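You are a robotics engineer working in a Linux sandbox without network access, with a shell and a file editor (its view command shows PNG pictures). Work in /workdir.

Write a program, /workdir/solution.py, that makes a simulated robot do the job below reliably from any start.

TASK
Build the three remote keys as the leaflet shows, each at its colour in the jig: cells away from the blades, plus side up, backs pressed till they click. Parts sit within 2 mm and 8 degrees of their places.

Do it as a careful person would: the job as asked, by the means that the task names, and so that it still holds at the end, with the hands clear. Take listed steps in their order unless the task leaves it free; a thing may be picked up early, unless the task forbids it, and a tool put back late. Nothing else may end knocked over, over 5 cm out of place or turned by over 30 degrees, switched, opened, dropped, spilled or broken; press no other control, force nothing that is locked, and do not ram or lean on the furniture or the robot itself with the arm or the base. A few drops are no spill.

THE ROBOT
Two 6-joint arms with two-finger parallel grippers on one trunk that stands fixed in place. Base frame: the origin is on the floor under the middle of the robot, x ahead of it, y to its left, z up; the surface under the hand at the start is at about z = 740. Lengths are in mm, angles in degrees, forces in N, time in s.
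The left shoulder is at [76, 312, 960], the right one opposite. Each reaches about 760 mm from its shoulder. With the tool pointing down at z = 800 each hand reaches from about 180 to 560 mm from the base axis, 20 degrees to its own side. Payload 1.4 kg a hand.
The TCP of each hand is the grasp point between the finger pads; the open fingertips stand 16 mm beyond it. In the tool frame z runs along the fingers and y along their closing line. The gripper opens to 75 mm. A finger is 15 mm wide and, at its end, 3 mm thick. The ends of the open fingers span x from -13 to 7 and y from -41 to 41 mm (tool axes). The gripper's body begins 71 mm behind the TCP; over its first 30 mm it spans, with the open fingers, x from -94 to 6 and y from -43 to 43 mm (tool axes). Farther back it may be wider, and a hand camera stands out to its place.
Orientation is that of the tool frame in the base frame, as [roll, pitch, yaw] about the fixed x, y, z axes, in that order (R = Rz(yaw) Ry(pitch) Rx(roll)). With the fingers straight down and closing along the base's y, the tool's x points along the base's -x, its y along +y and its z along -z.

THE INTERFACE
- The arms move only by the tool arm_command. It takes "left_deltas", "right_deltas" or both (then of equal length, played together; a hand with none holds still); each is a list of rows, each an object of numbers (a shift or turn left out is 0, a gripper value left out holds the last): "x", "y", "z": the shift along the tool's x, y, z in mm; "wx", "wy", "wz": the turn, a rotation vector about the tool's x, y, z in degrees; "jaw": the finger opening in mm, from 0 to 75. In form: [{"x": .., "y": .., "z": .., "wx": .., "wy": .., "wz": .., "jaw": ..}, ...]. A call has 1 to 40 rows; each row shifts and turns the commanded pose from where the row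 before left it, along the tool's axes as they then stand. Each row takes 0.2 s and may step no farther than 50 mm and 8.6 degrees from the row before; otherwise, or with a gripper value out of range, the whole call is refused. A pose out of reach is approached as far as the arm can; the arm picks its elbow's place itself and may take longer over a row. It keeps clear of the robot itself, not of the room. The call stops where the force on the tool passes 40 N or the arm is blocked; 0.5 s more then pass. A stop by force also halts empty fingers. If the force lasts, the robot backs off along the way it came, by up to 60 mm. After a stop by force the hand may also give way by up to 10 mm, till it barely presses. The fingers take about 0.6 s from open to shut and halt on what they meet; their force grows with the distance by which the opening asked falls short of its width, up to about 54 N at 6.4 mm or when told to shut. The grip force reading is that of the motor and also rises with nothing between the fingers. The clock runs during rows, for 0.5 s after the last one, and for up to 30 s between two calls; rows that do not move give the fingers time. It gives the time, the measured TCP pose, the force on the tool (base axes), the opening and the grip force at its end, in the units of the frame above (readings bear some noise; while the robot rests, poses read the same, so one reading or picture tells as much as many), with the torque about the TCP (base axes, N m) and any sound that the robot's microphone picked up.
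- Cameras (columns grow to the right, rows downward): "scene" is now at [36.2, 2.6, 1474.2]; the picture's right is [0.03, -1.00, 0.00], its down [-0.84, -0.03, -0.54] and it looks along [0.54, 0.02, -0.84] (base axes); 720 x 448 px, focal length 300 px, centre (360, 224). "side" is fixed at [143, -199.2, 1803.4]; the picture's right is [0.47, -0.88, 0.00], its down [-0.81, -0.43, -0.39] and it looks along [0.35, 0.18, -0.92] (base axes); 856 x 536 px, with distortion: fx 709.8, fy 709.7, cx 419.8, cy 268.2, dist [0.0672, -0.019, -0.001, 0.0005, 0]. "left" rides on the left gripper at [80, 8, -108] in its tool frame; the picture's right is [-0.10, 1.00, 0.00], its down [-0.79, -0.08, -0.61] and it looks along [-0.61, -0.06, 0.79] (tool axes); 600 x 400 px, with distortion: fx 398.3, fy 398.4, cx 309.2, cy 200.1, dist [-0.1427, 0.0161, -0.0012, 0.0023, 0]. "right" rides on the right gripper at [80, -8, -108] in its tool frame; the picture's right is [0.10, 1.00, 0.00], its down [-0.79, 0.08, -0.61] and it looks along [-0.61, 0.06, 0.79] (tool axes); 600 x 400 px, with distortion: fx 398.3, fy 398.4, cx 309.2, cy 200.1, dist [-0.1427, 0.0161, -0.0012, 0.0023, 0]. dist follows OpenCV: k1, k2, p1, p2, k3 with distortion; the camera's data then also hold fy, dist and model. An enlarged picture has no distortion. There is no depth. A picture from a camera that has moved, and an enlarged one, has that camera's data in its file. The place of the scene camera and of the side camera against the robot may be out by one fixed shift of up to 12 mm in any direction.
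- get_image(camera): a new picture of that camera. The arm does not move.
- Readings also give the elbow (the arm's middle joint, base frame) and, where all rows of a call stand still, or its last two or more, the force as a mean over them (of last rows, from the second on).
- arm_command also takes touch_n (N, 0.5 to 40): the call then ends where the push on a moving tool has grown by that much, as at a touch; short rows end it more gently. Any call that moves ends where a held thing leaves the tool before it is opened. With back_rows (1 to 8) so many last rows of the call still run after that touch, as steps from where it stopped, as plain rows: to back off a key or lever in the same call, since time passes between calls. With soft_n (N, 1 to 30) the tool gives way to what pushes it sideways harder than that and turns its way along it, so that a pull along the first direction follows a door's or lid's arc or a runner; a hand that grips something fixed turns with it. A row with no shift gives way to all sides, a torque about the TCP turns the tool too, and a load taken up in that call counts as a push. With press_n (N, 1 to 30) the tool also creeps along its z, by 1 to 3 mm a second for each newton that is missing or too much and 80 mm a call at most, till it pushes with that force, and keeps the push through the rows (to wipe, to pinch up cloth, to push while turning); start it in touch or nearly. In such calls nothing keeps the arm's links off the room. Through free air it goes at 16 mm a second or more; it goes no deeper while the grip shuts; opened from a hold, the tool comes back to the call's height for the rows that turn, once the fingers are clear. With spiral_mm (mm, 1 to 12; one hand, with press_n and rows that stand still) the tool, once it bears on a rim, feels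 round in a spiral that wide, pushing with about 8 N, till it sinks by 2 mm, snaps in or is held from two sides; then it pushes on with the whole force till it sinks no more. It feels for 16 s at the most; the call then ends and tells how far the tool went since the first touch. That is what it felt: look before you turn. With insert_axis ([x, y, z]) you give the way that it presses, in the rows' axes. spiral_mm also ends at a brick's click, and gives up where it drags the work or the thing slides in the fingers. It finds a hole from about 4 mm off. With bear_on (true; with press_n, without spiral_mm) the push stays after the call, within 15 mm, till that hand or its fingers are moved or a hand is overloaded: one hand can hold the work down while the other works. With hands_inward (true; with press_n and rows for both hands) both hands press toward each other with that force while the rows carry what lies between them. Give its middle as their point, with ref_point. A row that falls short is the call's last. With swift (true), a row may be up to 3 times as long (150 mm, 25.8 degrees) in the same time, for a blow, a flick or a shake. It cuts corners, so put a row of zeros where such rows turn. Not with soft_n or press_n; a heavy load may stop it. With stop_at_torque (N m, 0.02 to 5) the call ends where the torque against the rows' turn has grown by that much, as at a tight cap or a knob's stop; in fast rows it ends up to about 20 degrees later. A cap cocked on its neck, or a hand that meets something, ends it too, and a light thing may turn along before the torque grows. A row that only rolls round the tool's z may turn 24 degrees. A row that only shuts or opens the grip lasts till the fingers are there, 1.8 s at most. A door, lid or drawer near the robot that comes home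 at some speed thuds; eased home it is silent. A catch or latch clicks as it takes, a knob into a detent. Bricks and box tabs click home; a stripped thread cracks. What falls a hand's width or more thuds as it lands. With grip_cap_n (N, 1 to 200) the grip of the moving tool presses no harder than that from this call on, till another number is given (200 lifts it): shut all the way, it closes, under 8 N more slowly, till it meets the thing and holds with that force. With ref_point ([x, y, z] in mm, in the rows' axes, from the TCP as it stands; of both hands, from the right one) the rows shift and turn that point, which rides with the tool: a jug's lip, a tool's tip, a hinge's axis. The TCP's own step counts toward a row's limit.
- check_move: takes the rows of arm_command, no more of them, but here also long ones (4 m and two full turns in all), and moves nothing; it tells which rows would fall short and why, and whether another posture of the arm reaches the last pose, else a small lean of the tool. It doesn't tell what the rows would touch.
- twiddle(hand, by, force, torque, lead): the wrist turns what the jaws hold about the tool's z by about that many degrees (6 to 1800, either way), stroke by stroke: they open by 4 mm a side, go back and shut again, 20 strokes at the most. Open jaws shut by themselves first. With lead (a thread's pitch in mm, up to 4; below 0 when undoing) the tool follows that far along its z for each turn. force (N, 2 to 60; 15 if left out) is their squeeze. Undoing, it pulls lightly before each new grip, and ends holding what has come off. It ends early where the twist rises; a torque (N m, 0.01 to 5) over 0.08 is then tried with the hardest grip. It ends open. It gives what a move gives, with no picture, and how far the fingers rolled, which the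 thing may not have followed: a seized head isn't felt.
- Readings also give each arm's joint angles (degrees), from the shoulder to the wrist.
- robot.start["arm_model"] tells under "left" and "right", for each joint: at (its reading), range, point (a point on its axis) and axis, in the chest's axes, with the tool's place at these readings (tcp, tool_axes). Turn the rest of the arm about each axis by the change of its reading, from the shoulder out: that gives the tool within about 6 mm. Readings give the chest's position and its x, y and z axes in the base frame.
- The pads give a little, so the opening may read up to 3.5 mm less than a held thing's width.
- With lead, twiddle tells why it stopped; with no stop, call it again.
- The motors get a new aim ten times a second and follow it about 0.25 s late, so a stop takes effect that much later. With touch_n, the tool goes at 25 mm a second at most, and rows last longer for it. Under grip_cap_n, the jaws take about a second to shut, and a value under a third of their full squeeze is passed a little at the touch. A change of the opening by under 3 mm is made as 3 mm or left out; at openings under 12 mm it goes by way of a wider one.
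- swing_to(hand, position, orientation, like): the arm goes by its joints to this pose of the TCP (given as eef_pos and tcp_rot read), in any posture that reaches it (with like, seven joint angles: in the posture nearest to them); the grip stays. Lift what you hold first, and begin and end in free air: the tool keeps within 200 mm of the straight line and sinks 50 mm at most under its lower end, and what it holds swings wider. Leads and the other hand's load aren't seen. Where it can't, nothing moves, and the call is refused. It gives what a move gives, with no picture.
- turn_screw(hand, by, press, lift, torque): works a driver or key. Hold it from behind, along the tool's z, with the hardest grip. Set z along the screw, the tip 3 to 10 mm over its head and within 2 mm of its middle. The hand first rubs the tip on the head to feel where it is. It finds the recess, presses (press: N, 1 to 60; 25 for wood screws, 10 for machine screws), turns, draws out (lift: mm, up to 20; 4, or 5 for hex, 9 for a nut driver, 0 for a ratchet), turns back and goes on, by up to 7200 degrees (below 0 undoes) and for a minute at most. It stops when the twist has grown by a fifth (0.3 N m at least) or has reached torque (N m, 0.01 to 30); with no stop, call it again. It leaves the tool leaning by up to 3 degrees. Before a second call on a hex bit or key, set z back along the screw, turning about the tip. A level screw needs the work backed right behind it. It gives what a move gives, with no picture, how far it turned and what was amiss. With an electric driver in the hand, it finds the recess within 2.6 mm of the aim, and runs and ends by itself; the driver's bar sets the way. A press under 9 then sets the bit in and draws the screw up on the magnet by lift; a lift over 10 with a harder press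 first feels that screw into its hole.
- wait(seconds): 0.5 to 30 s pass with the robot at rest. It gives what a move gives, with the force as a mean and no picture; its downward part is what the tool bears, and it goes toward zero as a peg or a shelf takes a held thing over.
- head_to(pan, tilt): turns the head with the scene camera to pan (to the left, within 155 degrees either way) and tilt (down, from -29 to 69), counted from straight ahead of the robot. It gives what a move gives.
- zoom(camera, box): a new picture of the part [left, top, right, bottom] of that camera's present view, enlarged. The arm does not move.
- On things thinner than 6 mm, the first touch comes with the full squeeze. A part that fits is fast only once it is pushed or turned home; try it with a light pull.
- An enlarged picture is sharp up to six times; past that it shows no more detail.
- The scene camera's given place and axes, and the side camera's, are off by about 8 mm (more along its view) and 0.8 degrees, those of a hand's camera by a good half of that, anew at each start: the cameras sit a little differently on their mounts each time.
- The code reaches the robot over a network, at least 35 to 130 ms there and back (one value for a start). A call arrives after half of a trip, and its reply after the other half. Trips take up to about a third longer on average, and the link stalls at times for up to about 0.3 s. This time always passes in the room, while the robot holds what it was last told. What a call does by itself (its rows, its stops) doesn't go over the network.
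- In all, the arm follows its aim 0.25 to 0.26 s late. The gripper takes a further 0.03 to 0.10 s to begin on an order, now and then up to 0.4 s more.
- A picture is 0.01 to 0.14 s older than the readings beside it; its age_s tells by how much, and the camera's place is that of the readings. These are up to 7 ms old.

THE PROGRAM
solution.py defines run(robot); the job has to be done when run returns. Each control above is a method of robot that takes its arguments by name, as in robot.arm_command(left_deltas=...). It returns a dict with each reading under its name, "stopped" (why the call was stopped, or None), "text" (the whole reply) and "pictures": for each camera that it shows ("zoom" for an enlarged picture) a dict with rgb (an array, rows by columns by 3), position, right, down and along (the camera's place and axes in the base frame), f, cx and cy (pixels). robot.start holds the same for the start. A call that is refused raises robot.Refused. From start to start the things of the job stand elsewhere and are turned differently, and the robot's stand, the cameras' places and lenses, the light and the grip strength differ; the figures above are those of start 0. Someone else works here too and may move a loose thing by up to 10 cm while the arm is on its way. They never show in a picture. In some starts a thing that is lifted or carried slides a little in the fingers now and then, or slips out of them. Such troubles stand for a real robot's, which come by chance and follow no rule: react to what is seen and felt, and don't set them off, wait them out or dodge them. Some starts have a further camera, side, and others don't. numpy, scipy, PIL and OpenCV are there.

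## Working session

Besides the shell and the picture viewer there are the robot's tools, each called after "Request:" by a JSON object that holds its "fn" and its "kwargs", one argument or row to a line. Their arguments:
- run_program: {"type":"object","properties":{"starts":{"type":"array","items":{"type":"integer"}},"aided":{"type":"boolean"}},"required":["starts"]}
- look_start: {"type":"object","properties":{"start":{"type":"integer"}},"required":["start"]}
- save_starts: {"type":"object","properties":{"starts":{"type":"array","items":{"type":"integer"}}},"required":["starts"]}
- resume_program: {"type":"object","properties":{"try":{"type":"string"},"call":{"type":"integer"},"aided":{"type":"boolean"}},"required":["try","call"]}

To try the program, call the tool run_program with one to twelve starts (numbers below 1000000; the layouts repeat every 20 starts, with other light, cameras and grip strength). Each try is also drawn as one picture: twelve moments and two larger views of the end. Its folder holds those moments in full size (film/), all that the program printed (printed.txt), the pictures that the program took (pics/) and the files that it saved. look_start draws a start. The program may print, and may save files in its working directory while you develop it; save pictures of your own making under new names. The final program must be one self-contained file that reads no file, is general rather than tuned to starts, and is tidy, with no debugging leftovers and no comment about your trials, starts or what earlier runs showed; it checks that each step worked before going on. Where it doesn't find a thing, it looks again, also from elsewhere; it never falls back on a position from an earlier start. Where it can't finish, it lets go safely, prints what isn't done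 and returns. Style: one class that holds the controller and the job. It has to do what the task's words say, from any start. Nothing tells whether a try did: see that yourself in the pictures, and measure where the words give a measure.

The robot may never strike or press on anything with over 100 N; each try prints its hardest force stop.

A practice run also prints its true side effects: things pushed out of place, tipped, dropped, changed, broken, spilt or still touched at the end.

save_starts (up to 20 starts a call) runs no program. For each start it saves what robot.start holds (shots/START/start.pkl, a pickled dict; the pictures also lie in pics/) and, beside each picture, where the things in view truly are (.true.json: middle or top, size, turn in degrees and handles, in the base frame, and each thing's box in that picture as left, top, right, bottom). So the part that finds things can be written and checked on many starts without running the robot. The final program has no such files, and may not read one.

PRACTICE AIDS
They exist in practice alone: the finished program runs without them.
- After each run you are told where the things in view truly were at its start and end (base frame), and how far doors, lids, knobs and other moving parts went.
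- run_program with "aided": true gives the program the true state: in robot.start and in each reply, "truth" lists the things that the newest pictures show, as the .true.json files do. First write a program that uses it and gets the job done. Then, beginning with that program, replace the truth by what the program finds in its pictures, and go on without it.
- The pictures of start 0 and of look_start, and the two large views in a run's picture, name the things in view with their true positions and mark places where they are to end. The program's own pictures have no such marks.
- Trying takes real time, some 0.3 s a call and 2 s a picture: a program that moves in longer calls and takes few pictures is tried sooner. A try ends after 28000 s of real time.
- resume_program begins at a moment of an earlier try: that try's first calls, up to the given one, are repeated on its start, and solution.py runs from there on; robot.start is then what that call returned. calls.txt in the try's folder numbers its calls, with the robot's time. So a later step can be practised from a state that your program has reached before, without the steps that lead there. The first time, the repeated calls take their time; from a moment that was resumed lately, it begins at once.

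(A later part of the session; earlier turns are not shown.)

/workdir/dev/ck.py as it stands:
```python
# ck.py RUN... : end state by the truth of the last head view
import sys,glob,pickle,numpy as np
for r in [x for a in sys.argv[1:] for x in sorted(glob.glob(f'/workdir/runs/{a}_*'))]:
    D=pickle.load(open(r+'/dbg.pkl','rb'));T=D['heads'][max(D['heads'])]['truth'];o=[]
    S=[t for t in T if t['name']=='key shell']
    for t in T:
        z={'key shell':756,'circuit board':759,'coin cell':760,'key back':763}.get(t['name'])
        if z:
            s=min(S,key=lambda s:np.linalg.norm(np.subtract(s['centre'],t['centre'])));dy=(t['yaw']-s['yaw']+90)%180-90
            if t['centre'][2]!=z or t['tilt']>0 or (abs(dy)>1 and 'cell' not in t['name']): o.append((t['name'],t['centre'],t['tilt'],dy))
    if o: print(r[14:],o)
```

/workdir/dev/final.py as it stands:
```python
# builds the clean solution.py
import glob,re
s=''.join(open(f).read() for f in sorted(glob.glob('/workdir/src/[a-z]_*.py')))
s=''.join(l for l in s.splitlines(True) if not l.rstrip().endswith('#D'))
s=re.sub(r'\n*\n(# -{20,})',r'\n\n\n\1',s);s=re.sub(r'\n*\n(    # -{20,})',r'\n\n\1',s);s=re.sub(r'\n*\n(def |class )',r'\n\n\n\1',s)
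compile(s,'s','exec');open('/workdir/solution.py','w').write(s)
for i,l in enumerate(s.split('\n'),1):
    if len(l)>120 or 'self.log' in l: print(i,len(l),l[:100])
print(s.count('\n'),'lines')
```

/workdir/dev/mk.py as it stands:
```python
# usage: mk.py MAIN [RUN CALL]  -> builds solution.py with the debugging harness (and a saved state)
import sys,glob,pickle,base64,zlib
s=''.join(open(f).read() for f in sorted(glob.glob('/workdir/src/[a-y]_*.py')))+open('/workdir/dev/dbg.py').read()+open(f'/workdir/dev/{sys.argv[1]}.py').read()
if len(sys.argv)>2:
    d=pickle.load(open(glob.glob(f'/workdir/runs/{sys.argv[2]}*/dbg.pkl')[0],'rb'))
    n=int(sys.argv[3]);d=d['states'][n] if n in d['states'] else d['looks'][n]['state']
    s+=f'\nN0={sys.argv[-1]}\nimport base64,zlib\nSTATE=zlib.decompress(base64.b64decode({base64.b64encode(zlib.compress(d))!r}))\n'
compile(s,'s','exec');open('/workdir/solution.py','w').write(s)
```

```bash
cd /workdir; cat src/e_arm.py src/f_move.py src/g_plan.py
```

```text
    # ------------------------------------------------------------ where a hand truly is

    def new_arm(self, hand):
        """An arm's state. Its bias tells how the true pose differs from the one that is read."""
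        motors = self.motors(hand)
        return SimpleNamespace(hand=hand, aim=motors, motors=motors, slack=np.zeros(6), lag=JOINT_LAG.copy(),
                               jaw=self.reading[hand + "_opening"], mount=None, part=None, hold=None, width=0,
                               bias=np.zeros(len(BIAS_SIZES)), doubt=np.diag(BIAS_SIZES ** 2), looked_at=None)

    def motors(self, hand):
        """The angles that the motors read, made finer by the reading of the TCP."""
        q = np.delete(self.reading[hand + "_joint angles"], 2).astype(float)
        pose = forward(hand, q)
        rates = pose[:3, :3] @ jacobian(hand, q)[:3]
        miss = self.reading[hand + "_eef_pos"] - pose[:3, 3]
        return q + rates.T @ np.linalg.solve(rates @ rates.T + 4 * np.eye(3), miss)

    def listen(self, reply):
        """Keeps track of whether a back has last snapped on or popped off."""
        heard = str(reply.get("heard"))
        if "snap" in heard or "pop" in heard:
            self.clicked = heard.rfind("snap") > heard.rfind("pop")

    def note(self, reply):
        """Takes in the readings of a move."""
        self.reading = reply
        self.listen(reply)
        for arm in self.arms.values():
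            motors = self.motors(arm.hand)
            arm.slack, arm.motors = np.clip(arm.slack + motors - arm.motors, -JOINT_PLAY, JOINT_PLAY), motors

    def joints(self, arm):
        """The angles of the links, which trail their motors."""
        return arm.motors - arm.slack - JOINT_FLEX * (arm.aim - arm.motors)

    def tool(self, arm, q=None, bias=None):
        """The true pose of the fingers at joint angles q (by default those of now)."""
        q = self.joints(arm) if q is None else q
        zero, stand, wrist, play, sag = np.split(arm.bias if bias is None else bias, [6, 12, 18, 24])
        droop = np.r_[0, sag * np.sin(np.radians(np.cumsum(q[1:4]))), 0, 0]
        return (frame(500, 0, TABLE) @ twist(stand) @ frame(-500, 0, -TABLE)
                @ forward(arm.hand, q + zero + droop) @ twist(wrist + play))

    def gripper(self, arm, pose):
        return SimpleNamespace(shape=gripper_shape(max(self.reading[arm.hand + "_opening"], 0)), pose=pose)

    def find_fingers(self, arm, picture):
        """Measures where the hand's camera sits against the fingers."""
        read = frame(*self.reading[arm.hand + "_eef_pos"], *self.reading[arm.hand + "_tcp_rot"])
        view = make_view(picture, inv(read) @ camera_pose(picture), self.gains[arm.hand])
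        fingers = self.gripper(arm, None)
        draws = twist(self.rng.normal(size=(12000, 6)) * [8, 7, 8, 0, 0, 0])
        if match(view, fingers, [], draws, np.array([8, 8, 8, 0.2, 0.2, 0.2]), 2) > 0.7:
            arm.mount = inv(fingers.pose) @ view.camera

    def locate_hand(self, arm, picture):
        """Fits the hand's camera to the things that it shows, and learns the arm's bias from that."""
        q = self.joints(arm)
        if arm.looked_at is not None:
            keep = np.ones(len(BIAS_SIZES))
            keep[18:24] = 0.9 * np.exp(-norm(q - arm.looked_at) / 40)
            arm.bias = arm.bias * keep
            arm.doubt = arm.doubt * np.outer(keep, keep) + np.diag(BIAS_SIZES ** 2 * (1 - keep ** 2))
        arm.looked_at = q
        tool = self.tool(arm, q)
        rates = np.array([offset(tool, self.tool(arm, q, arm.bias + 0.01 * e)) / 0.01
                          for e in np.eye(len(BIAS_SIZES))]).T
        doubt = rates @ arm.doubt @ rates.T
        spread = np.linalg.cholesky(doubt)
        view = make_view(picture, tool @ arm.mount, self.gains[arm.hand])
        around = [thing for thing in self.things() if thing is not arm.part]

        def blockers():
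            now = view.camera @ inv(arm.mount)
            held = [SimpleNamespace(shape=arm.part.shape, pose=now @ arm.hold)] if arm.part else []
            return [self.gripper(arm, now)] + held

        def attempt(start):
            view.camera = start @ arm.mount
            copies = [SimpleNamespace(**vars(thing)) for thing in around]
            marks = [copy for copy, edges in zip(copies, seen) if len(edges) > 8]
            others = copies + blockers()
            information = refine(view, marks, [mark.spread / 4 for mark in marks], others, start, spread,
                                 (8, 5, 3, 2, 2))
            shares, counts = np.array([agreement(view, mark, others) for mark in marks]).T
            return shares @ counts, counts.sum(), information, view.camera

        seen = [seen_edges(view, thing, around + blockers()) if thing.spread is not FREE else [] for thing in around]
        view.located = False
        if max(map(len, seen)) < 20:
            return view
        tries = [attempt(tool)]
        if tries[0][0] < 0.7 * tries[0][1]:
            edges = np.vstack([np.c_[apply(thing.pose, e[:, :3]), e[:, 3:6] @ thing.pose[:3, :3].T, e[:, 6:9],
                                     0 * e[:, 9], e[:, 10]] for thing, e in zip(around, seen) if len(e)])
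            draws = np.zeros((1, 6))
            for scale, level in ((1.3, 8), (0.3, 4)):
                draws = np.resize(draws, (6000, 6)) + scale * self.rng.normal(size=(6000, 6)) @ spread.T
                draws = draws[best_guesses(view, edges, inv(tool @ twist(draws) @ arm.mount), level, 4, 150)]
            tries += [attempt(tool @ twist(draw)) for draw in draws]
        hits, count, information, camera = max(tries, key=lambda result: result[0])
        view.located = hits > max(0.4 * count, 20)
        view.share = hits / max(count, 1), count, len(tries)  #D
        if view.located:
            gain = arm.doubt @ rates.T
            for _ in range(3):
                arm.bias = arm.bias + gain @ np.linalg.solve(doubt, offset(self.tool(arm, q), camera @ inv(arm.mount)))
            arm.doubt = arm.doubt - gain @ information @ inv(np.eye(6) + doubt @ information) @ gain.T
        view.camera = self.tool(arm, q) @ arm.mount
        return view

    def look(self, arm, part=None, colour=None):
        """Takes a picture with the hand's camera: finds the hand, its hold, a loose part and a key in it."""
        reply = self.robot.get_image(camera=arm.hand)
        self.listen(reply)
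        picture = reply["pictures"][arm.hand]
        if arm.part:
            self.check_hold(arm, picture)
        view = self.locate_hand(arm, picture)
        tool = self.tool(arm)
        if arm.part:
            arm.part.pose = tool @ arm.hold
        view.others = self.things() + [self.gripper(arm, tool)]
        if colour and view.located:
            self.follow(view, self.built[colour])
        if part and not self.track(view, part, (tool @ TIP)[2] < top_of(part)[2] + 8):
            self.phantoms.append((part.kind, part.last))
            raise RuntimeError(f"a {part.kind} is not where it was")
        return view

    def upper_side(self, arm, view, cell):
        """Tells the cell's plus side from its blank minus side by the print, in an enlarged picture."""
        middle, half = project(view, apply(inv(view.camera), top_of(cell)))[0], view.size / 9
        middle = np.clip(middle, half, view.size - half)
        picture = self.robot.zoom(camera=arm.hand, box=np.r_[middle - half, middle + half].tolist())["pictures"]["zoom"]
        close = make_view(picture, view.camera, self.gains[arm.hand])
        self.log("INK %.3f o%.2f" % (ink(close, cell), openness(close, cell.pose)), [t["tilt"] for t in sorted(self.robot.truth or [], key=lambda t: norm(t["centre"] - cell.pose[:3, 3]) if "cell" in t["name"] else 1e9)[:1]]); self.zooms[self.robot.n] = picture, view.camera, self.gains[arm.hand], cell.pose  #D
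        return PLUS_UP if ink(close, cell) > 0.05 else MINUS_UP

    def holds(self, arm):
        return (-2.6 < self.reading[arm.hand + "_opening"] - arm.width < 1.5
                and self.reading[arm.hand + "_gripper_force"] > 4)

    def check_hold(self, arm, picture):
        """Measures how the part sits in the fingers, unless it is seen edge-on."""
        if not self.holds(arm):
            raise RuntimeError(f"a {arm.part.kind} has left the fingers")
        view, fingers = make_view(picture, arm.mount, self.gains[arm.hand]), [self.gripper(arm, np.eye(4))]
        small = arm.part.kind == "cell"
        if openness(view, arm.hold) < (0.3 if small else 0.1):
            return
        held = SimpleNamespace(shape=dim_shape(arm.part), pose=arm.hold)
        refine(view, [held], [HELD / 6], fingers, reaches=(3, 2, 2))
        share, arm.hold = agreement(view, held, fingers)[0], held.pose
        if share < 0.85:
            poses = arm.hold @ twist(self.rng.normal(size=(3000, 6)) * HELD * (2 if share < 0.5 else 0.7))
            spread, margin = (HELD / 2, 0.2) if small else (HELD, 0.06)
            if match(view, held, fingers, poses, spread, 2, 3) > max(share + margin, 0.45):
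                arm.hold = held.pose
        held.pose = arm.hold; view.share = agreement(view, held, fingers)[0]; self.held_view = view, held, fingers  #D

    def calibrate(self, arm):
        """Shows the fingers to the hand's camera against the jig, and finds the hand for the first time."""
        for x in (25, 5, 45, -15):
            spot = (self.jig.pose @ [x, -40 * MIRROR[arm.hand], 0, 1])[:3]
            poses = [pointing_down(*spot, bearing(arm.hand, spot), tilt) @ frame(95, 0, -135)
                     for tilt in (8, 15, 22, 28)]
            self.travel(arm, min(poses, key=lambda pose: self.strain(arm, pose)), 70)
            picture = self.robot.get_image(camera=arm.hand)["pictures"][arm.hand]
            self.find_fingers(arm, picture)
            view = None if arm.mount is None else self.locate_hand(arm, picture)
            if view and view.located:
                self.balance(arm.hand, view, [self.gripper(arm, self.tool(arm))])
                return
        raise RuntimeError(f"the {arm.hand} hand's camera can't be placed")

    # ------------------------------------------------------------ moving

    def solve(self, arm, goal):
        """Joint angles that put the fingers truly at the goal, or None."""
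        q = inverse(arm.hand, goal @ frame(z=-25))
        q = inverse(arm.hand, goal) if q is None else q
        for _ in range(3):
            if q is not None:
                q = inverse(arm.hand, goal @ inv(self.tool(arm, q)) @ forward(arm.hand, q))
        return q

    def reach(self, arm, goal):
        q = self.solve(arm, goal)
        if q is None or q[2] < 22:
            raise RuntimeError("a pose is out of reach")
        return q

    def send(self, arm, path, jaw=None, jaw_row=0):
        """Leads the arm's aim through the given joint angles, a row for each."""
        rows = []
        for q in path:
            q = arm.aim if q is None else np.clip(q, JOINT_RANGE[:, 0] + [1, 1, 17, 1, 1, 1], JOINT_RANGE[:, 1] - 1)
            step = offset(forward(arm.hand, arm.aim), forward(arm.hand, q))
            count = int(max(norm(step[:3]) / 45, norm(step[3:]) / 8)) + 1
            stages = [twist(step * i / count) for i in range(count + 1)]
            rows += [dict(zip(("x", "y", "z", "wx", "wy", "wz"), offset(a, b).round(6).tolist()))
                     for a, b in zip(stages, stages[1:])]
            arm.aim = q
        if jaw is not None:
            rows[jaw_row]["jaw"] = arm.jaw = float(np.clip(jaw, 0, 75))
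        for first in range(0, len(rows), 40):
            self.note(self.robot.arm_command(**{arm.hand + "_deltas": rows[first:first + 40]}))
            if arm.part:
                arm.part.pose = self.tool(arm, arm.motors - arm.slack) @ arm.hold
            reason = self.reading["stopped"]
            if reason:
                self.back_off(arm)
                raise RuntimeError(reason)

    def back_off(self, arm):
        """After a stop the arms' aims are unknown: lifts the hand into free air and sets them anew."""
        for _ in range(3):
            pose = forward(arm.hand, arm.motors)
            step = offset(pose, above(pose, (pose @ TIP)[2] + 40))[:3] / 5
            self.note(self.robot.arm_command(**{arm.hand + "_deltas": [dict(zip("xyz", step.tolist()))] * 5}))
            if all([self.reset_aim(each) for each in self.arms.values()]):
                return

    def reset_aim(self, arm):
        arm.aim = arm.motors
        pose = forward(arm.hand, arm.aim)
        angles = Rotation.from_matrix(pose[:3, :3]).as_euler("xyz", degrees=True)
        try:
            self.note(self.robot.swing_to(hand=arm.hand, position=pose[:3, 3].tolist(), orientation=angles.tolist()))
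        except self.robot.Refused:
            return False
        return not self.reading["stopped"]

    def lead(self, arm, way):
        """How far beyond its goal each joint is aimed, to get there against its friction."""
        return arm.lag.mean(0) + np.clip(way / JOINT_STEP, -1, 1) * (arm.lag[1] - arm.lag[0]) / 2

    def glide(self, arm, goals, pace=20, jaw=None, jaw_row=0):
        """Moves through the poses without dipping between them, at so many mm a row."""
        path, start = [], self.joints(arm)
        for goal in goals:
            end = self.reach(arm, goal)
            first, last = forward(arm.hand, start), forward(arm.hand, end)
            count = int(max(norm((last - first)[:3, 3]) / pace, abs(end - start).max() / 5)) + 1
            lead = self.lead(arm, end - start)
            for share in np.arange(1, count + 1) / count:
                q = start + share * (end - start)
                pose = forward(arm.hand, q)
                level = inverse(arm.hand, frame(z=first[2, 3] + share * (last - first)[2, 3] - pose[2, 3]) @ pose)
                path.append((q if level is None else level) + lead)
            start = end
        self.send(arm, path, jaw, jaw_row)

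    def rise(self, arm):
        """Lifts the hand to the height at which it clears everything on the table."""
        tool = self.tool(arm)
        if (tool @ TIP)[2] < CARRY_HEIGHT - 8:
            stages = [frame(z=9) @ tool, above(frame(z=9) @ tool)]
            self.glide(arm, [stage for stage in stages if self.solve(arm, stage) is not None]
                       or [above(tool @ frame(z=-30))], 6)

    def travel(self, arm, goal, jaw=None):
        for other in self.arms.values():
            if other is not arm:
                self.park(other)
        self.rise(arm)
        self.glide(arm, [goal], 20 if arm.part else 35, jaw)

    def park(self, arm):
        m = MIRROR[arm.hand]
        goal = pointing_down(250, -420 * m, 960, -30 * m)
        if norm(offset(self.tool(arm), goal)) > 40:
            self.rise(arm)
            self.glide(arm, [goal], 40)

    def set_jaw(self, arm, opening):
        self.send(arm, [None] * 3, opening)

    def servo(self, arm, goal, tolerance, point=TIP, calls=20):
        """Works the joints against their friction till a point of the tool is as it would be at the goal.

        The tolerance is given along and about the room's axes. Returns the number of moves made.
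        """
        def error(pose):
            turn = Rotation.from_matrix(goal[:3, :3] @ pose[:3, :3].T).as_rotvec(degrees=True)
            return np.r_[((goal - pose) @ point)[:3], turn] / tolerance

        moved = np.ones(6, bool)
        for call in range(calls):
            q, aim = self.joints(arm), arm.aim
            miss = error(self.tool(arm, q))
            if abs(miss).max() < 1:
                return call
            if abs(self.reach(arm, goal) - q).max() > 3 or norm(miss[:3] * tolerance[:3]) > 12:
                self.glide(arm, [goal], 6)
                continue
            rates = np.array([(miss - error(self.tool(arm, q + 0.01 * e))) / 0.01 for e in np.eye(6)]).T
            free = np.ones(6)
            for j in (1, 2, 4, 5, 3, 0):
                used = rates * free
                way = np.linalg.solve(used.T @ used + 0.01 * np.eye(6), used.T @ miss)
                free[j] = abs(way[j]) > JOINT_STEP[j] * self.rng.uniform(0.3, 0.7)
            sign = np.sign(way) * free
            lead = np.where(sign > 0, arm.lag[1], arm.lag[0]) + np.clip(way, -3, 3)
            lead = np.where(~moved & (sign * (aim - q - lead) > -0.1), aim - q + sign * 0.15, lead)
            middle, half = arm.lag.mean(0), np.maximum(arm.lag[1] - arm.lag[0], 0) / 2
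            lead = np.where(free, lead, np.clip(aim - q, middle - 0.7 * half, middle + 0.7 * half))
            self.send(arm, [q + lead])
            now = self.joints(arm)
            moved = sign * (now - q) > 0.4 * JOINT_STEP
            for j in np.flatnonzero(moved):
                side = int(sign[j] > 0)
                arm.lag[side, j] += 0.3 * np.clip(q[j] + lead[j] - now[j] - arm.lag[side, j], -0.5, 0.5)
            arm.lag = np.clip(arm.lag, JOINT_LAG - 0.6, JOINT_LAG + 0.6)
        return calls

    def push(self, arm, force, point=TIP, goal=None):
        """Leads the aim so far beyond a pose (by default that of now) that a point of the tool exerts this force."""
        q = self.joints(arm)
        tool = self.tool(arm, q)
        way = np.zeros(6) if goal is None else self.reach(arm, goal) - q
        levers = np.array([((self.tool(arm, q + 0.01 * e) - tool) @ point)[:3] for e in np.eye(6)]) / np.radians(10)
        aim = q + way + self.lead(arm, way) + np.degrees(levers @ force / JOINT_STIFFNESS)
        self.send(arm, np.linspace(arm.aim, aim, 4 + int(abs(aim - arm.aim).max() / 4))[1:])

    # ------------------------------------------------------------ choosing a grasp

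    def strain(self, arm, tool):
        """How awkward a pose and the way down to it are for the arm; infinite if out of reach."""
        joints = [self.solve(arm, tool)]
        joints.append(None if joints[0] is None else self.solve(arm, above(frame(z=10) @ tool)))
        if joints[1] is None:
            return np.inf
        elbow = min(q[2] for q in joints)
        room = min(np.minimum(q - JOINT_RANGE[:, 0], JOINT_RANGE[:, 1] - q).min() for q in joints)
        if elbow < 30 or room < 8:
            return np.inf
        return (180 - slope(tool) + 0.1 * abs(joints[0][5]) + max(65 - elbow, 0) ** 2 / 30 + max(20 - room, 0))

    def crowding(self, tool, opening, skip=None):
        """How near the hand comes to anything but what is right under it; infinite if it would run into it."""
        points = [(x, sign * (opening / 2 + y), z) for z, rear, thickness in FINGER_ROOM
                  for x in np.linspace(rear, 5.8, 4) for y in (0, thickness) for sign in (1, -1)]
        points += [(x, y, z) for x, z, side in HAND_ROOM for y in range(-side, side + 1, 14)]
        points = apply(tool, np.array(points))
        gap = min([points[:, 2].min() + 2.5 - TABLE]
                  + [-depth_inside(thing, points + [0, 0, 2.5 * (thing.shape.size != PLUS_UP.size)]).max()
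                     for thing in self.things() if thing is not skip])
        return np.inf if gap < 0.3 else 15 * max(2.3 - gap, 0)

    def grasps(self, part, cramped):
        """Ways to grip the part, and whether it can then go on to its seat (a cell with minus up: be turned over)."""
        lean, small = slope(part.pose), part.kind == "cell"
        room = 4 if cramped else 5 if part.kind == "board" else 9
        tilts = [*np.arange(-5 * round(lean / 5) - 5, 48 + lean, 5)]
        if part.shape is MINUS_UP and (inv(self.jig.pose) @ part.pose)[0, 3] < -95:
            tilts.append(TURNING_TILTS[0])
        for x, top, depth, width, turns, direct in GRIPS[part.kind]:
            depth = (depth + 2 * (small and lean > 15)) * (0.6 if cramped > 1 else 1)
            direct = direct and (part.spread is FLAT or not small)
            for turn, tilt in product(turns, tilts):
                if lean < 72 and abs((part.pose @ frame(yaw=turn))[2, 1]) < (0.2 if small else 0.45):
                    along, angle = np.clip(tilt / 10, -2.5, 2.5), np.radians(abs(tilt))
                    bite = max((depth - (5.2 - abs(along)) * np.sin(angle)) / max(np.cos(angle), 0.7), 1.5)
                    pose = pointing_down(x, 0, top, turn, tilt) @ frame(-along, 0, bite - TIP[2])
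                    yield SimpleNamespace(pose=pose, x=x, width=width, opening=min(max(width + room, 13), 75),
                                          direct=direct and (part.shape is not MINUS_UP or tilt == TURNING_TILTS[0]))

    def plan(self, part, seat, cramped=0):
        """The best arm and grasp for the part, and by what turn it goes on to its seat, if it can."""
        turns = {"cell": range(0, 360, 15), "back": (0, 180)}.get(part.kind, (0,))
        options = []
        for grasp in self.grasps(part, cramped):
            tool = part.pose @ grasp.pose
            for arm in self.arms.values():
                if inverse(arm.hand, tool @ frame(z=-25)) is not None or inverse(arm.hand, tool) is not None:
                    cost = (self.strain(arm, tool) + 15 * (grasp.width > 60) + 40 * (grasp.width < 10)
                            + 20 * abs(tool[2, 1]) + 20 * sum(norm(offset(tool, miss)) < 25 for miss in self.misses))
                    options.append((cost, arm, grasp))
        best = np.inf, None, None, None
        for cost, arm, grasp in sorted(options, key=lambda option: option[0]):
            if cost < best[0]:
                cost += self.crowding(part.pose @ grasp.pose, grasp.opening, part)
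            if cost < best[0]:
                ways = [(90, None)]
                if seat is not None and grasp.direct and part.shape is MINUS_UP:
                    ways = [(0, 0)]
                elif seat is not None and grasp.direct:
                    ways += [(1.5 * self.strain(arm, seat @ frame(yaw=turn) @ grasp.pose), turn) for turn in turns]
                extra, turn = min(ways, key=lambda way: way[0])
                if cost + extra < best[0]:
                    best = cost + extra, arm, grasp, turn
        return self.plan(part, seat, cramped + 1) if best[1] is None and cramped < 2 else best
```

```bash
cd /workdir; python3 dev/mk.py m1; wc -l solution.py
```

```text
1838 solution.py
```

Request:
{"fn": "run_program", "kwargs": {
  "starts": [94,91,86,88,54,51],
  "aided": true
}}

```text
start 94: the program ran to its end; ended at 679 s after 666 calls; force stops 0; side effects: none; picture: runs/041_start94/film.png
truly, at the start (base frame, mm): key shell middle [497.0, 218.0, 759.0], turned -94.0 degrees; circuit board middle [466.0, -199.0, 759.0], turned -91.0 degrees; coin cell middle [574.0, 275.0, 748.0], turned -104.0 degrees; key shell middle [496.0, 157.0, 759.0], turned -87.0 degrees; circuit board middle [465.0, -267.0, 759.0], turned -86.0 degrees; coin cell middle [585.0, 220.0, 757.0], turned -87.0 degrees; key shell middle [490.0, 287.0, 759.0], turned -92.0 degrees; circuit board middle [463.0, -327.0, 759.0], turned -91.0 degrees; coin cell middle [584.0, 178.0, 748.0], turned -87.0 degrees; key back middle [714.0, -273.0, 744.0], turned -21.0 degrees; key back middle [617.0, -19.0, 744.0], turned 82.0 degrees; key back middle [554.0, -265.0, 754.0], turned -91.0 degrees
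truly, at the end (base frame, mm): key shell middle [511.0, 55.0, 756.0], turned -91.0 degrees; circuit board middle [491.0, 56.0, 759.0], turned -91.0 degrees; coin cell middle [476.0, 57.0, 760.0], turned -121.0 degrees; key shell middle [509.0, -19.0, 756.0], turned -91.0 degrees; circuit board middle [488.0, -95.0, 759.0], turned -91.0 degrees; coin cell middle [474.0, -18.0, 760.0], turned -121.0 degrees; key shell middle [508.0, -95.0, 756.0], turned -91.0 degrees; circuit board middle [490.0, -19.0, 759.0], turned -92.0 degrees; coin cell middle [474.0, -95.0, 760.0], turned -71.0 degrees; key back middle [491.0, 55.0, 763.0], turned 89.0 degrees; key back middle [490.0, -18.0, 763.0], turned 89.0 degrees; key back middle [488.0, -94.0, 763.0], turned -91.0 degrees

start 91: the program ran to its end; ended at 633 s after 601 calls; force stops 0; side effects: none; picture: runs/041_start91/film.png
truly, at the start (base frame, mm): key shell middle [457.0, 239.0, 759.0], turned -88.0 degrees; circuit board middle [455.0, -187.0, 759.0], turned -88.0 degrees; coin cell middle [551.0, 306.0, 757.0], turned -88.0 degrees; key shell middle [446.0, 182.0, 759.0], turned -88.0 degrees; circuit board middle [456.0, -247.0, 759.0], turned -95.0 degrees; coin cell middle [555.0, 220.0, 748.0], turned -88.0 degrees; key shell middle [460.0, 299.0, 759.0], turned -94.0 degrees; circuit board middle [472.0, -309.0, 759.0], turned -86.0 degrees; coin cell middle [555.0, 178.0, 757.0], turned -88.0 degrees; key back middle [573.0, -439.0, 744.0], turned 139.0 degrees; key back middle [601.0, -161.0, 747.0], turned 53.0 degrees; key back middle [707.0, -283.0, 744.0], turned -126.0 degrees
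truly, at the end (base frame, mm): key shell middle [487.0, 69.0, 756.0], turned -88.0 degrees; circuit board middle [466.0, 69.0, 759.0], turned -88.0 degrees; coin cell middle [451.0, 68.0, 760.0], turned -168.0 degrees; key shell middle [489.0, -5.0, 756.0], turned -88.0 degrees; circuit board middle [472.0, -81.0, 759.0], turned -88.0 degrees; coin cell middle [455.0, -6.0, 760.0], turned -121.0 degrees; key shell middle [491.0, -81.0, 756.0], turned -88.0 degrees; circuit board middle [470.0, -5.0, 759.0], turned -88.0 degrees; coin cell middle [457.0, -82.0, 760.0], turned -117.0 degrees; key back middle [467.0, 69.0, 763.0], turned 92.0 degrees; key back middle [469.0, -6.0, 763.0], turned 92.0 degrees; key back middle [471.0, -81.0, 763.0], turned -88.0 degrees

start 86: the program ran to its end; ended at 596 s after 614 calls; force stops 0; side effects: none; picture: runs/041_start86/film.png
truly, at the start (base frame, mm): key shell middle [443.0, 243.0, 759.0], turned -90.0 degrees; circuit board middle [473.0, -191.0, 759.0], turned -91.0 degrees; coin cell middle [544.0, 304.0, 757.0], turned -80.0 degrees; key shell middle [465.0, 175.0, 759.0], turned -82.0 degrees; circuit board middle [465.0, -248.0, 759.0], turned -98.0 degrees; coin cell middle [550.0, 238.0, 755.0], turned -96.0 degrees; key shell middle [448.0, 310.0, 759.0], turned -92.0 degrees; circuit board middle [463.0, -313.0, 759.0], turned -87.0 degrees; coin cell middle [550.0, 181.0, 757.0], turned -87.0 degrees; key back middle [692.0, -272.0, 744.0], turned 65.0 degrees; key back middle [544.0, -120.0, 753.0], turned 119.0 degrees; key back middle [549.0, -245.0, 754.0], turned -87.0 degrees
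truly, at the end (base frame, mm): key shell middle [484.0, 71.0, 756.0], turned -87.0 degrees; circuit board middle [464.0, 70.0, 759.0], turned -88.0 degrees; coin cell middle [450.0, 70.0, 760.0], turned 163.0 degrees; key shell middle [487.0, -3.0, 756.0], turned -87.0 degrees; circuit board middle [472.0, -79.0, 759.0], turned -87.0 degrees; coin cell middle [456.0, -80.0, 760.0], turned -99.0 degrees; key shell middle [491.0, -78.0, 756.0], turned -87.0 degrees; circuit board middle [468.0, -4.0, 759.0], turned -87.0 degrees; coin cell middle [452.0, -5.0, 760.0], turned -111.0 degrees; key back middle [464.0, 71.0, 763.0], turned 93.0 degrees; key back middle [467.0, -4.0, 763.0], turned 93.0 degrees; key back middle [471.0, -79.0, 763.0], turned -87.0 degrees

start 88: the program ran to its end; ended at 688 s after 684 calls; force stops 0; side effects: none; picture: runs/041_start88/film.png
truly, at the start (base frame, mm): key shell middle [503.0, 278.0, 759.0], turned -100.0 degrees; circuit board middle [450.0, -140.0, 759.0], turned -95.0 degrees; coin cell middle [606.0, 337.0, 757.0], turned -98.0 degrees; key shell middle [499.0, 218.0, 759.0], turned -95.0 degrees; circuit board middle [461.0, -205.0, 759.0], turned -96.0 degrees; coin cell middle [587.0, 275.0, 752.0], turned -92.0 degrees; key shell middle [511.0, 346.0, 759.0], turned -95.0 degrees; circuit board middle [437.0, -268.0, 759.0], turned -95.0 degrees; coin cell middle [595.0, 210.0, 757.0], turned -91.0 degrees; key back middle [420.0, -362.0, 744.0], turned -156.0 degrees; key back middle [539.0, -149.0, 754.0], turned -95.0 degrees; key back middle [651.0, -192.0, 744.0], turned 180.0 degrees; leaflet middle [736.0, 75.0, 873.0], turned -94.0 degrees
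truly, at the end (base frame, mm): key shell middle [513.0, 111.0, 756.0], turned -95.0 degrees; circuit board middle [493.0, 113.0, 759.0], turned -95.0 degrees; coin cell middle [471.0, 40.0, 760.0], turned -131.0 degrees; key shell middle [506.0, 35.0, 756.0], turned -95.0 degrees; circuit board middle [487.0, 38.0, 759.0], turned -95.0 degrees; coin cell middle [464.0, -35.0, 760.0], turned 49.0 degrees; key shell middle [499.0, -39.0, 756.0], turned -95.0 degrees; circuit board middle [479.0, -37.0, 759.0], turned -94.0 degrees; coin cell middle [478.0, 114.0, 760.0], turned 1.0 degrees; key back middle [493.0, 113.0, 763.0], turned -95.0 degrees; key back middle [486.0, 37.0, 763.0], turned -95.0 degrees; key back middle [479.0, -37.0, 763.0], turned -95.0 degrees

start 54: the program ran to its end; ended at 656 s after 623 calls; force stops 0; side effects: none; picture: runs/041_start54/film.png
truly, at the start (base frame, mm): key shell middle [497.0, 218.0, 759.0], turned -94.0 degrees; circuit board middle [466.0, -199.0, 759.0], turned -91.0 degrees; coin cell middle [574.0, 275.0, 748.0], turned -104.0 degrees; key shell middle [496.0, 157.0, 759.0], turned -87.0 degrees; circuit board middle [465.0, -267.0, 759.0], turned -86.0 degrees; coin cell middle [585.0, 220.0, 757.0], turned -87.0 degrees; key shell middle [490.0, 287.0, 759.0], turned -92.0 degrees; circuit board middle [463.0, -327.0, 759.0], turned -91.0 degrees; coin cell middle [584.0, 178.0, 748.0], turned -87.0 degrees; key back middle [714.0, -273.0, 744.0], turned -21.0 degrees; key back middle [617.0, -19.0, 744.0], turned 82.0 degrees; key back middle [554.0, -265.0, 754.0], turned -91.0 degrees
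truly, at the end (base frame, mm): key shell middle [511.0, 55.0, 756.0], turned -91.0 degrees; circuit board middle [491.0, 56.0, 759.0], turned -92.0 degrees; coin cell middle [476.0, 57.0, 760.0], turned -124.0 degrees; key shell middle [510.0, -19.0, 756.0], turned -91.0 degrees; circuit board middle [488.0, -95.0, 759.0], turned -91.0 degrees; coin cell middle [475.0, -18.0, 760.0], turned -109.0 degrees; key shell middle [508.0, -95.0, 756.0], turned -91.0 degrees; circuit board middle [490.0, -19.0, 759.0], turned -91.0 degrees; coin cell middle [474.0, -94.0, 760.0], turned -74.0 degrees; key back middle [491.0, 56.0, 763.0], turned 90.0 degrees; key back middle [490.0, -18.0, 763.0], turned 88.0 degrees; key back middle [488.0, -94.0, 763.0], turned -91.0 degrees

start 51: the program ran to its end; ended at 692 s after 629 calls; force stops 0; side effects: none; picture: runs/041_start51/film.png
truly, at the start (base frame, mm): key shell middle [457.0, 239.0, 759.0], turned -88.0 degrees; circuit board middle [455.0, -187.0, 759.0], turned -88.0 degrees; coin cell middle [551.0, 306.0, 757.0], turned -88.0 degrees; key shell middle [446.0, 182.0, 759.0], turned -88.0 degrees; circuit board middle [456.0, -247.0, 759.0], turned -95.0 degrees; coin cell middle [555.0, 220.0, 748.0], turned -88.0 degrees; key shell middle [460.0, 299.0, 759.0], turned -94.0 degrees; circuit board middle [472.0, -310.0, 759.0], turned -86.0 degrees; coin cell middle [555.0, 178.0, 757.0], turned -88.0 degrees; key back middle [573.0, -439.0, 744.0], turned 139.0 degrees; key back middle [601.0, -161.0, 747.0], turned 53.0 degrees; key back middle [707.0, -283.0, 744.0], turned -126.0 degrees
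truly, at the end (base frame, mm): key shell middle [486.0, 70.0, 756.0], turned -88.0 degrees; circuit board middle [467.0, 70.0, 759.0], turned -88.0 degrees; key shell middle [489.0, -5.0, 756.0], turned -88.0 degrees; circuit board middle [472.0, -82.0, 759.0], turned -88.0 degrees; coin cell middle [455.0, -6.0, 760.0], turned -121.0 degrees; key shell middle [491.0, -81.0, 756.0], turned -88.0 degrees; circuit board middle [469.0, -5.0, 759.0], turned -88.0 degrees; coin cell middle [457.0, -83.0, 760.0], turned -119.0 degrees; key back middle [466.0, 69.0, 763.0], turned 92.0 degrees; key back middle [469.0, -6.0, 763.0], turned 92.0 degrees; key back middle [471.0, -81.0, 763.0], turned -88.0 degrees
```

```bash
cd /workdir; python3 dev/ck.py 041; dev/sm 041 | cut -c1-600; ls runs/041_start51; grep -n -i "cell" runs/041_start51/printed.txt | cut -c1-220 | head -60
```

```text
== 041_start51 |17 shR |55 shW |86 shB |134 boR T168:2.9[-2.6 -3.1 2.1] (173 sl1.3 xy0.6,-0.8 0.74/0.76) |173 boW |209 boB |251 ceR N |303 ceW N |372 ceB N |444 baR T478:2.9[-1.6 -2.5 1.4] P14 |489 baW P14 (543 sl4.1 xy-0.1,-0.2 0.9/0.79) |543 baB DRAG SEARCH P14 END 619
== 041_start54 |17 shR |51 shW |81 shB SD |145 boR |180 boW |209 boB |246 ceR (274 sl3.9 xy0.4,0.2 0.92/0.99) N (287 sl3.3 xy0.2,0.4 0.86/0.98) |288 ceW N |338 ceB (404 sl9.4 xy1.7,-1.7 0.6/0.96) N |433 baR DRAG SEARCH T501:2.9[-2.9 -1.0 1.2] P11 |511 baW T555:2.9[-1.7 1.9 0.7] P11 |565 baB P11 END 613
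== 041_start86 |17 shR |54 shW |86 shB |132 boR |162 boW (199 sl7.9 xy0.2,1.5 0.55/0.87) N |212 boB |251 ceR (318 sl10.8 xy0.9,-0.4 0.7/0.95) N (332 sl4.2 xy-0.2,0.3 0.89/0.89) |333 ceW (369 sl2.3 xy0.9,-1.3 0.99/1.0) N (382 sl4.3 xy-1.0,0.3 0.96/0.83) |383 ceB SD N |478 baR P11 |525 baW P11 (569 sl1.1 xy0.1,-0.5 0.78/0.93) |569 baB P11 END 604
== 041_start88 |17 shR |46 shW |86 shB |146 boR T189:2.9[-1.9 1.0 4.0] (194 sl10.1 xy3.3,-1.5 0.4/0.91) N |212 boW |245 boB (280 sl4.9 xy3.9,2.8 0.41/0.91) N |308 ceR N (363 sl4.0 xy-1.0,1.1 1.0/0.98) |364 ceW N (402 sl4.6 xy-0.9,0.4 0.96/0.96) |403 ceB SD (490 sl4.7 xy0.7,0.8 0.87/0.99) N |516 baR SD P11 |589 baW T621:2.9[-1.4 -2.0 1.5] P11 (631 sl4.4 xy-0.3,-0.3 0.89/0.72) |631 baB P11 END 674
== 041_start91 |17 shR |46 shW |77 shB |128 boR (160 sl1.2 xy0.5,-0.8 0.7/0.73) |160 boW |189 boB |228 ceR (266 sl7.7 xy0.9,-0.4 0.57/1.0) N (281 sl4.2 xy-0.6,1.1 0.99/0.83) |282 ceW N (331 sl4.0 xy0.7,0.5 0.94/0.95) |332 ceB (363 sl1.3 xy0.2,-1.2 0.98/0.99) N (376 sl7.9 xy0.1,-2.1 0.84/0.99) N |401 baR T450:2.9[-1.7 -2.2 2.1] P11 |460 baW T502:2.9[-2.1 -2.5 1.5] P11 (512 sl4.2 xy-0.1,-0.2 0.9/0.81) |512 baB DRAG SEARCH P14 END 591
== 041_start94 |17 shR |50 shW |76 shB SD |136 boR T172:2.9[-3.0 -2.5 1.9] |177 boW |210 boB T243:2.9[-1.7 -2.7 2.9] |258 ceR N |325 ceW N |388 ceB (456 sl2.8 xy1.9,-1.8 0.99/1.0) N |489 baR DRAG SEARCH T553:2.5[-1.4 -2.1 1.4] P11 |563 baW P11 (613 sl4.9 xy-0.1,0.4 0.9/0.79) |613 baB P11 (656 sl9.2 xy-0.3,-0.7 0.95/0.89) END 656
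calls.txt
dbg.pkl
film
film.png
h0012.png
h0134.png
h0251.png
h0444.png
h0629.png
log.txt
o0019.jpg
o0021.jpg
o0025.jpg
o0028.jpg
o0031.jpg
o0033.jpg
o0035.jpg
o0042.jpg
o0044.jpg
o0048.jpg
o0055.jpg
o0057.jpg
o0059.jpg
o0063.jpg
o0065.jpg
o0068.jpg
o0070.jpg
o0072.jpg
o0074.jpg
o0078.jpg
o0086.jpg
o0088.jpg
o0090.jpg
o0093.jpg
o0101.jpg
o0104.jpg
o0106.jpg
o0108.jpg
o0110.jpg
o0112.jpg
o0116.jpg
o0124.jpg
o0136.jpg
o0138.jpg
o0140.jpg
o0145.jpg
o0148.jpg
o0150.jpg
o0152.jpg
o0157.jpg
o0161.jpg
o0173.jpg
o0175.jpg
o0177.jpg
o0180.jpg
o0183.jpg
o0186.jpg
o0188.jpg
o0190.jpg
o0196.jpg
o0200.jpg
o0209.jpg
o0211.jpg
o0213.jpg
o0218.jpg
o0223.jpg
o0226.jpg
o0228.jpg
o0230.jpg
o0233.jpg
o0235.jpg
o0241.jpg
o0253.jpg
o0256.jpg
o0260.jpg
o0264.jpg
o0267.jpg
o0269.jpg
o0271.jpg
o0282.jpg
o0284.jpg
o0288.jpg
o0292.jpg
o0302.jpg
o0305.jpg
o0308.jpg
o0310.jpg
o0316.jpg
o0319.jpg
o0321.jpg
o0323.jpg
o0334.jpg
o0345.jpg
o0350.jpg
o0354.jpg
o0358.jpg
o0371.jpg
o0374.jpg
o0377.jpg
o0380.jpg
o0385.jpg
o0388.jpg
o0390.jpg
o0392.jpg
o0403.jpg
o0414.jpg
o0417.jpg
o0421.jpg
o0425.jpg
o0433.jpg
o0446.jpg
o0448.jpg
o0451.jpg
o0457.jpg
o0460.jpg
o0462.jpg
o0464.jpg
o0469.jpg
o0471.jpg
o0485.jpg
o0489.jpg
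o0491.jpg
o0493.jpg
o0497.jpg
o0510.jpg
o0513.jpg
o0515.jpg
o0517.jpg
o0522.jpg
o0524.jpg
o0527.jpg
o0539.jpg
o0543.jpg
o0545.jpg
o0548.jpg
o0571.jpg
o0573.jpg
o0575.jpg
o0577.jpg
o0580.jpg
o0593.jpg
o0596.jpg
o0598.jpg
o0600.jpg
o0602.jpg
o0604.jpg
o0615.jpg
o0619.jpg
pics
printed.txt
r0019.png
r0021.png
r0025.png
r0028.png
r0031.png
r0033.png
r0035.png
r0042.png
r0044.png
r0048.png
r0055.png
r0057.png
r0059.png
r0063.png
r0065.png
r0068.png
r0070.png
r0072.png
r0074.png
r0078.png
r0086.png
r0088.png
r0090.png
r0093.png
r0101.png
r0104.png
r0106.png
r0108.png
r0110.png
r0112.png
r0116.png
r0124.png
r0136.png
r0138.png
r0140.png
r0145.png
r0148.png
r0150.png
r0152.png
r0157.png
r0161.png
r0173.png
r0175.png
r0177.png
r0180.png
r0183.png
r0186.png
r0188.png
r0190.png
r0196.png
r0200.png
r0209.png
r0211.png
r0213.png
r0218.png
r0223.png
r0226.png
r0228.png
r0230.png
r0233.png
r0235.png
r0241.png
r0253.png
r0256.png
r0260.png
r0264.png
r0267.png
r0269.png
r0271.png
r0282.png
r0284.png
r0288.png
r0292.png
r0302.png
r0305.png
r0308.png
r0310.png
r0316.png
r0319.png
r0321.png
r0323.png
r0334.png
r0345.png
r0350.png
r0354.png
r0358.png
r0371.png
r0374.png
r0377.png
r0380.png
r0385.png
r0388.png
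r0390.png
r0392.png
r0403.png
r0414.png
r0417.png
r0421.png
r0425.png
r0433.png
r0446.png
r0448.png
r0451.png
r0457.png
r0460.png
r0462.png
r0464.png
r0469.png
r0471.png
r0485.png
r0489.png
r0491.png
r0493.png
r0497.png
r0510.png
r0513.png
r0515.png
r0517.png
r0522.png
r0524.png
r0527.png
r0539.png
r0543.png
r0545.png
r0548.png
r0571.png
r0573.png
r0575.png
r0577.png
r0580.png
r0593.png
r0596.png
r0598.png
r0600.png
r0602.png
r0604.png
r0615.png
r0619.png
solution.py
```

View /workdir/runs/041_start51/film.png

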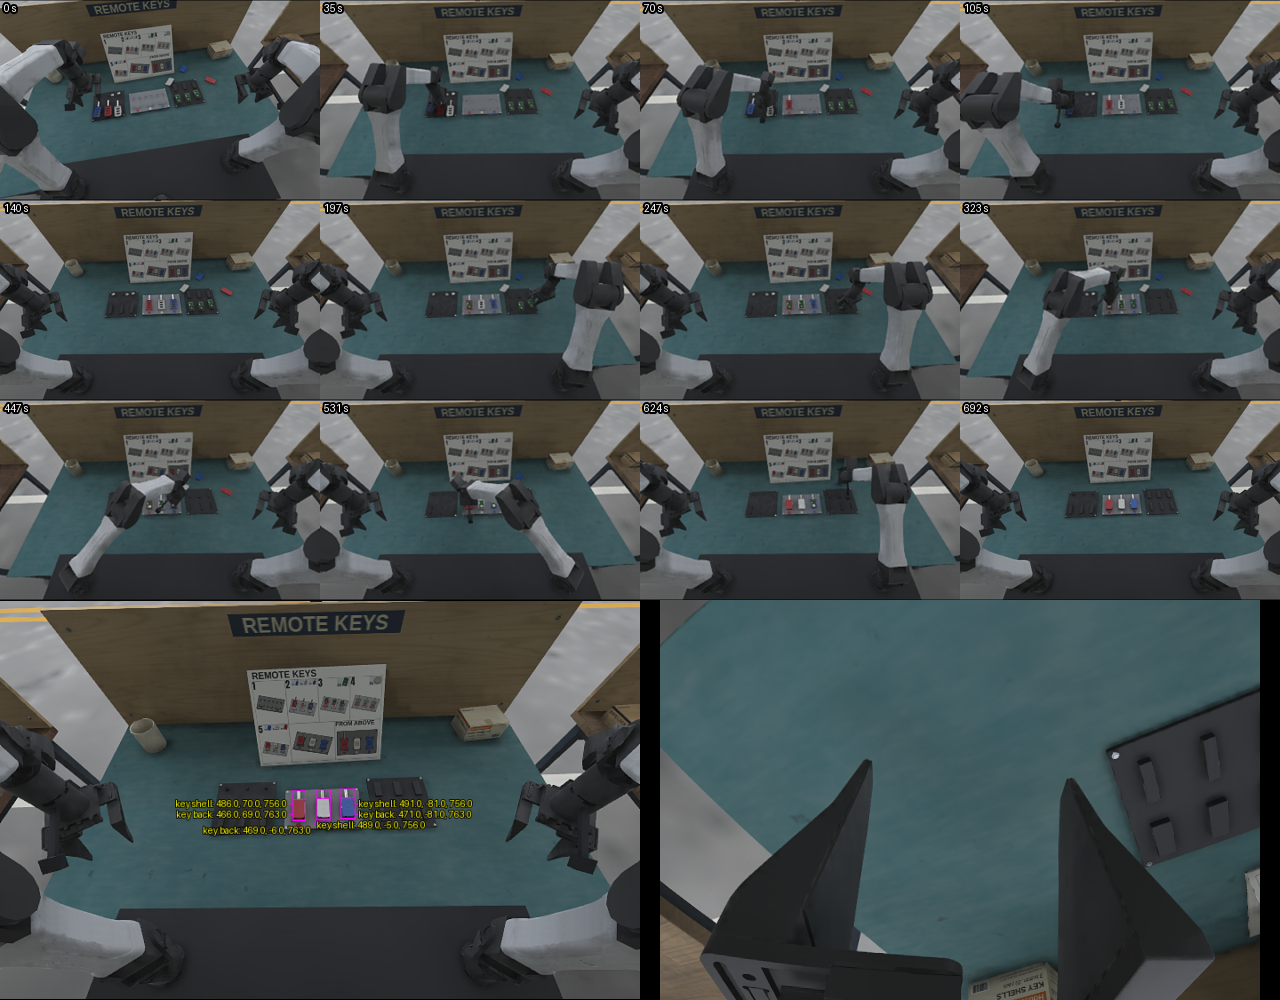

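```bash
cd /workdir; cat dev/ck.py; dev/lg 041_start51 280 305 | cut -c1-200 | tail -14; python3 - <<'EOF'
import cv2,numpy as np
ims=[cv2.imread(f'/workdir/runs/041_start51/r{n:04d}.png') for n in (302,460)]
h=cv2.imread('/workdir/runs/041_start51/h0444.png');print(h.shape)
c=h[300:700,1150:1750]
cv2.imwrite('/workdir/view/a.png',np.hstack([ims[0],c]))
EOF
```

```text
# ck.py RUN... : end state by the truth of the last head view
import sys,glob,pickle,numpy as np
for r in [x for a in sys.argv[1:] for x in sorted(glob.glob(f'/workdir/runs/{a}_*'))]:
    D=pickle.load(open(r+'/dbg.pkl','rb'));T=D['heads'][max(D['heads'])]['truth'];o=[]
    S=[t for t in T if t['name']=='key shell']
    for t in T:
        z={'key shell':756,'circuit board':759,'coin cell':760,'key back':763}.get(t['name'])
        if z:
            s=min(S,key=lambda s:np.linalg.norm(np.subtract(s['centre'],t['centre'])));dy=(t['yaw']-s['yaw']+90)%180-90
            if t['centre'][2]!=z or t['tilt']>0 or (abs(dy)>1 and 'cell' not in t['name']): o.append((t['name'],t['centre'],t['tilt'],dy))
    if o: print(r[14:],o)
289 INK 0.312 o0.79 [4]
289 NUDGE left cell11 red False 11
292 look l cam 0.86/908/1 jump 0.3 0.1
295 servo 3 left [-1.0 0.1 0.8 0.2 0.5 -0.2] F [2.8 -2.0 -2.2]
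298 rubbed [0.5 -0.1 3.1]
302 look l cam 0.87/632/1 jump 0.6 0.1
302 SEATED? cell [-0.2 0.7 0.2 0 2.1] flat [0.0 0.6 -0.0] 0.85 0.89
303 INK 0.316 o0.80 [0]
303 FIT_PART cell white
303 plan 35 left turn 225 tool [547.4 174.3 771.2 0 0 -113.9] w 20 2.5s
303 plan 30 left turn 30 tool [547.4 216.5 762.2 0 0.0 95.2] w 20 1.8s
303 PICK cell10 
303 plan 30 left turn 30 tool [547.4 216.5 762.2 0 0.0 95.2] w 20 1.6s
305 look l cam 0.92/127/1 jump 0.4 0.3 cell 1.00 [547.5 216.4 746.0 0 0.0 65.2]F
(896, 2880, 3)
```

View /workdir/view/a.png

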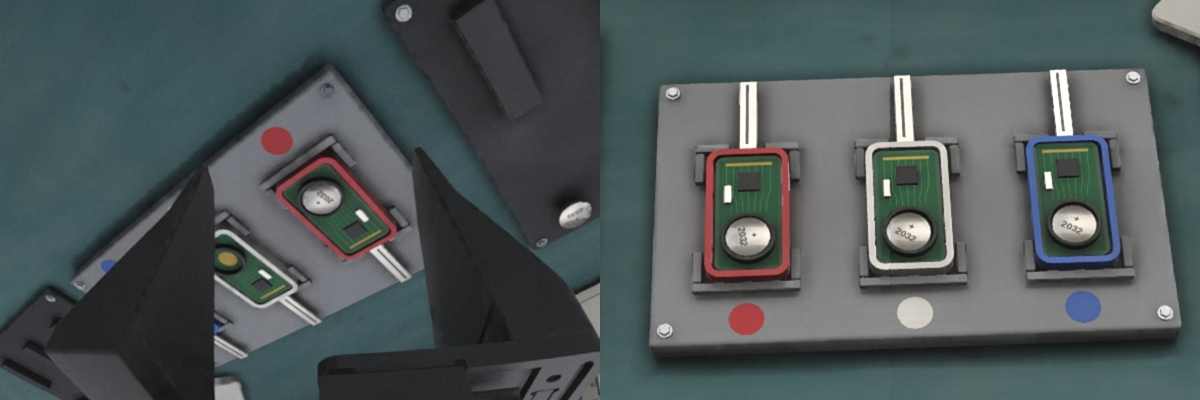

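```bash
cd /workdir; python3 dev/final.py; grep -n -E "truth|self\.log|open\(|pickle|imwrite|zooms|held_view|view\.share" solution.py; python3 -m pyflakes solution.py 2>&1 | head; md5sum solution.py; cp solution.py /workdir/dev/final_v1.py; df -h /workdir | tail -1
```

```text
1745 lines
python3.13: No module named pyflakes
598835db5cba0466240c028e03eb49d8  solution.py
/dev/vda        252G   15G   67G  19% /
```

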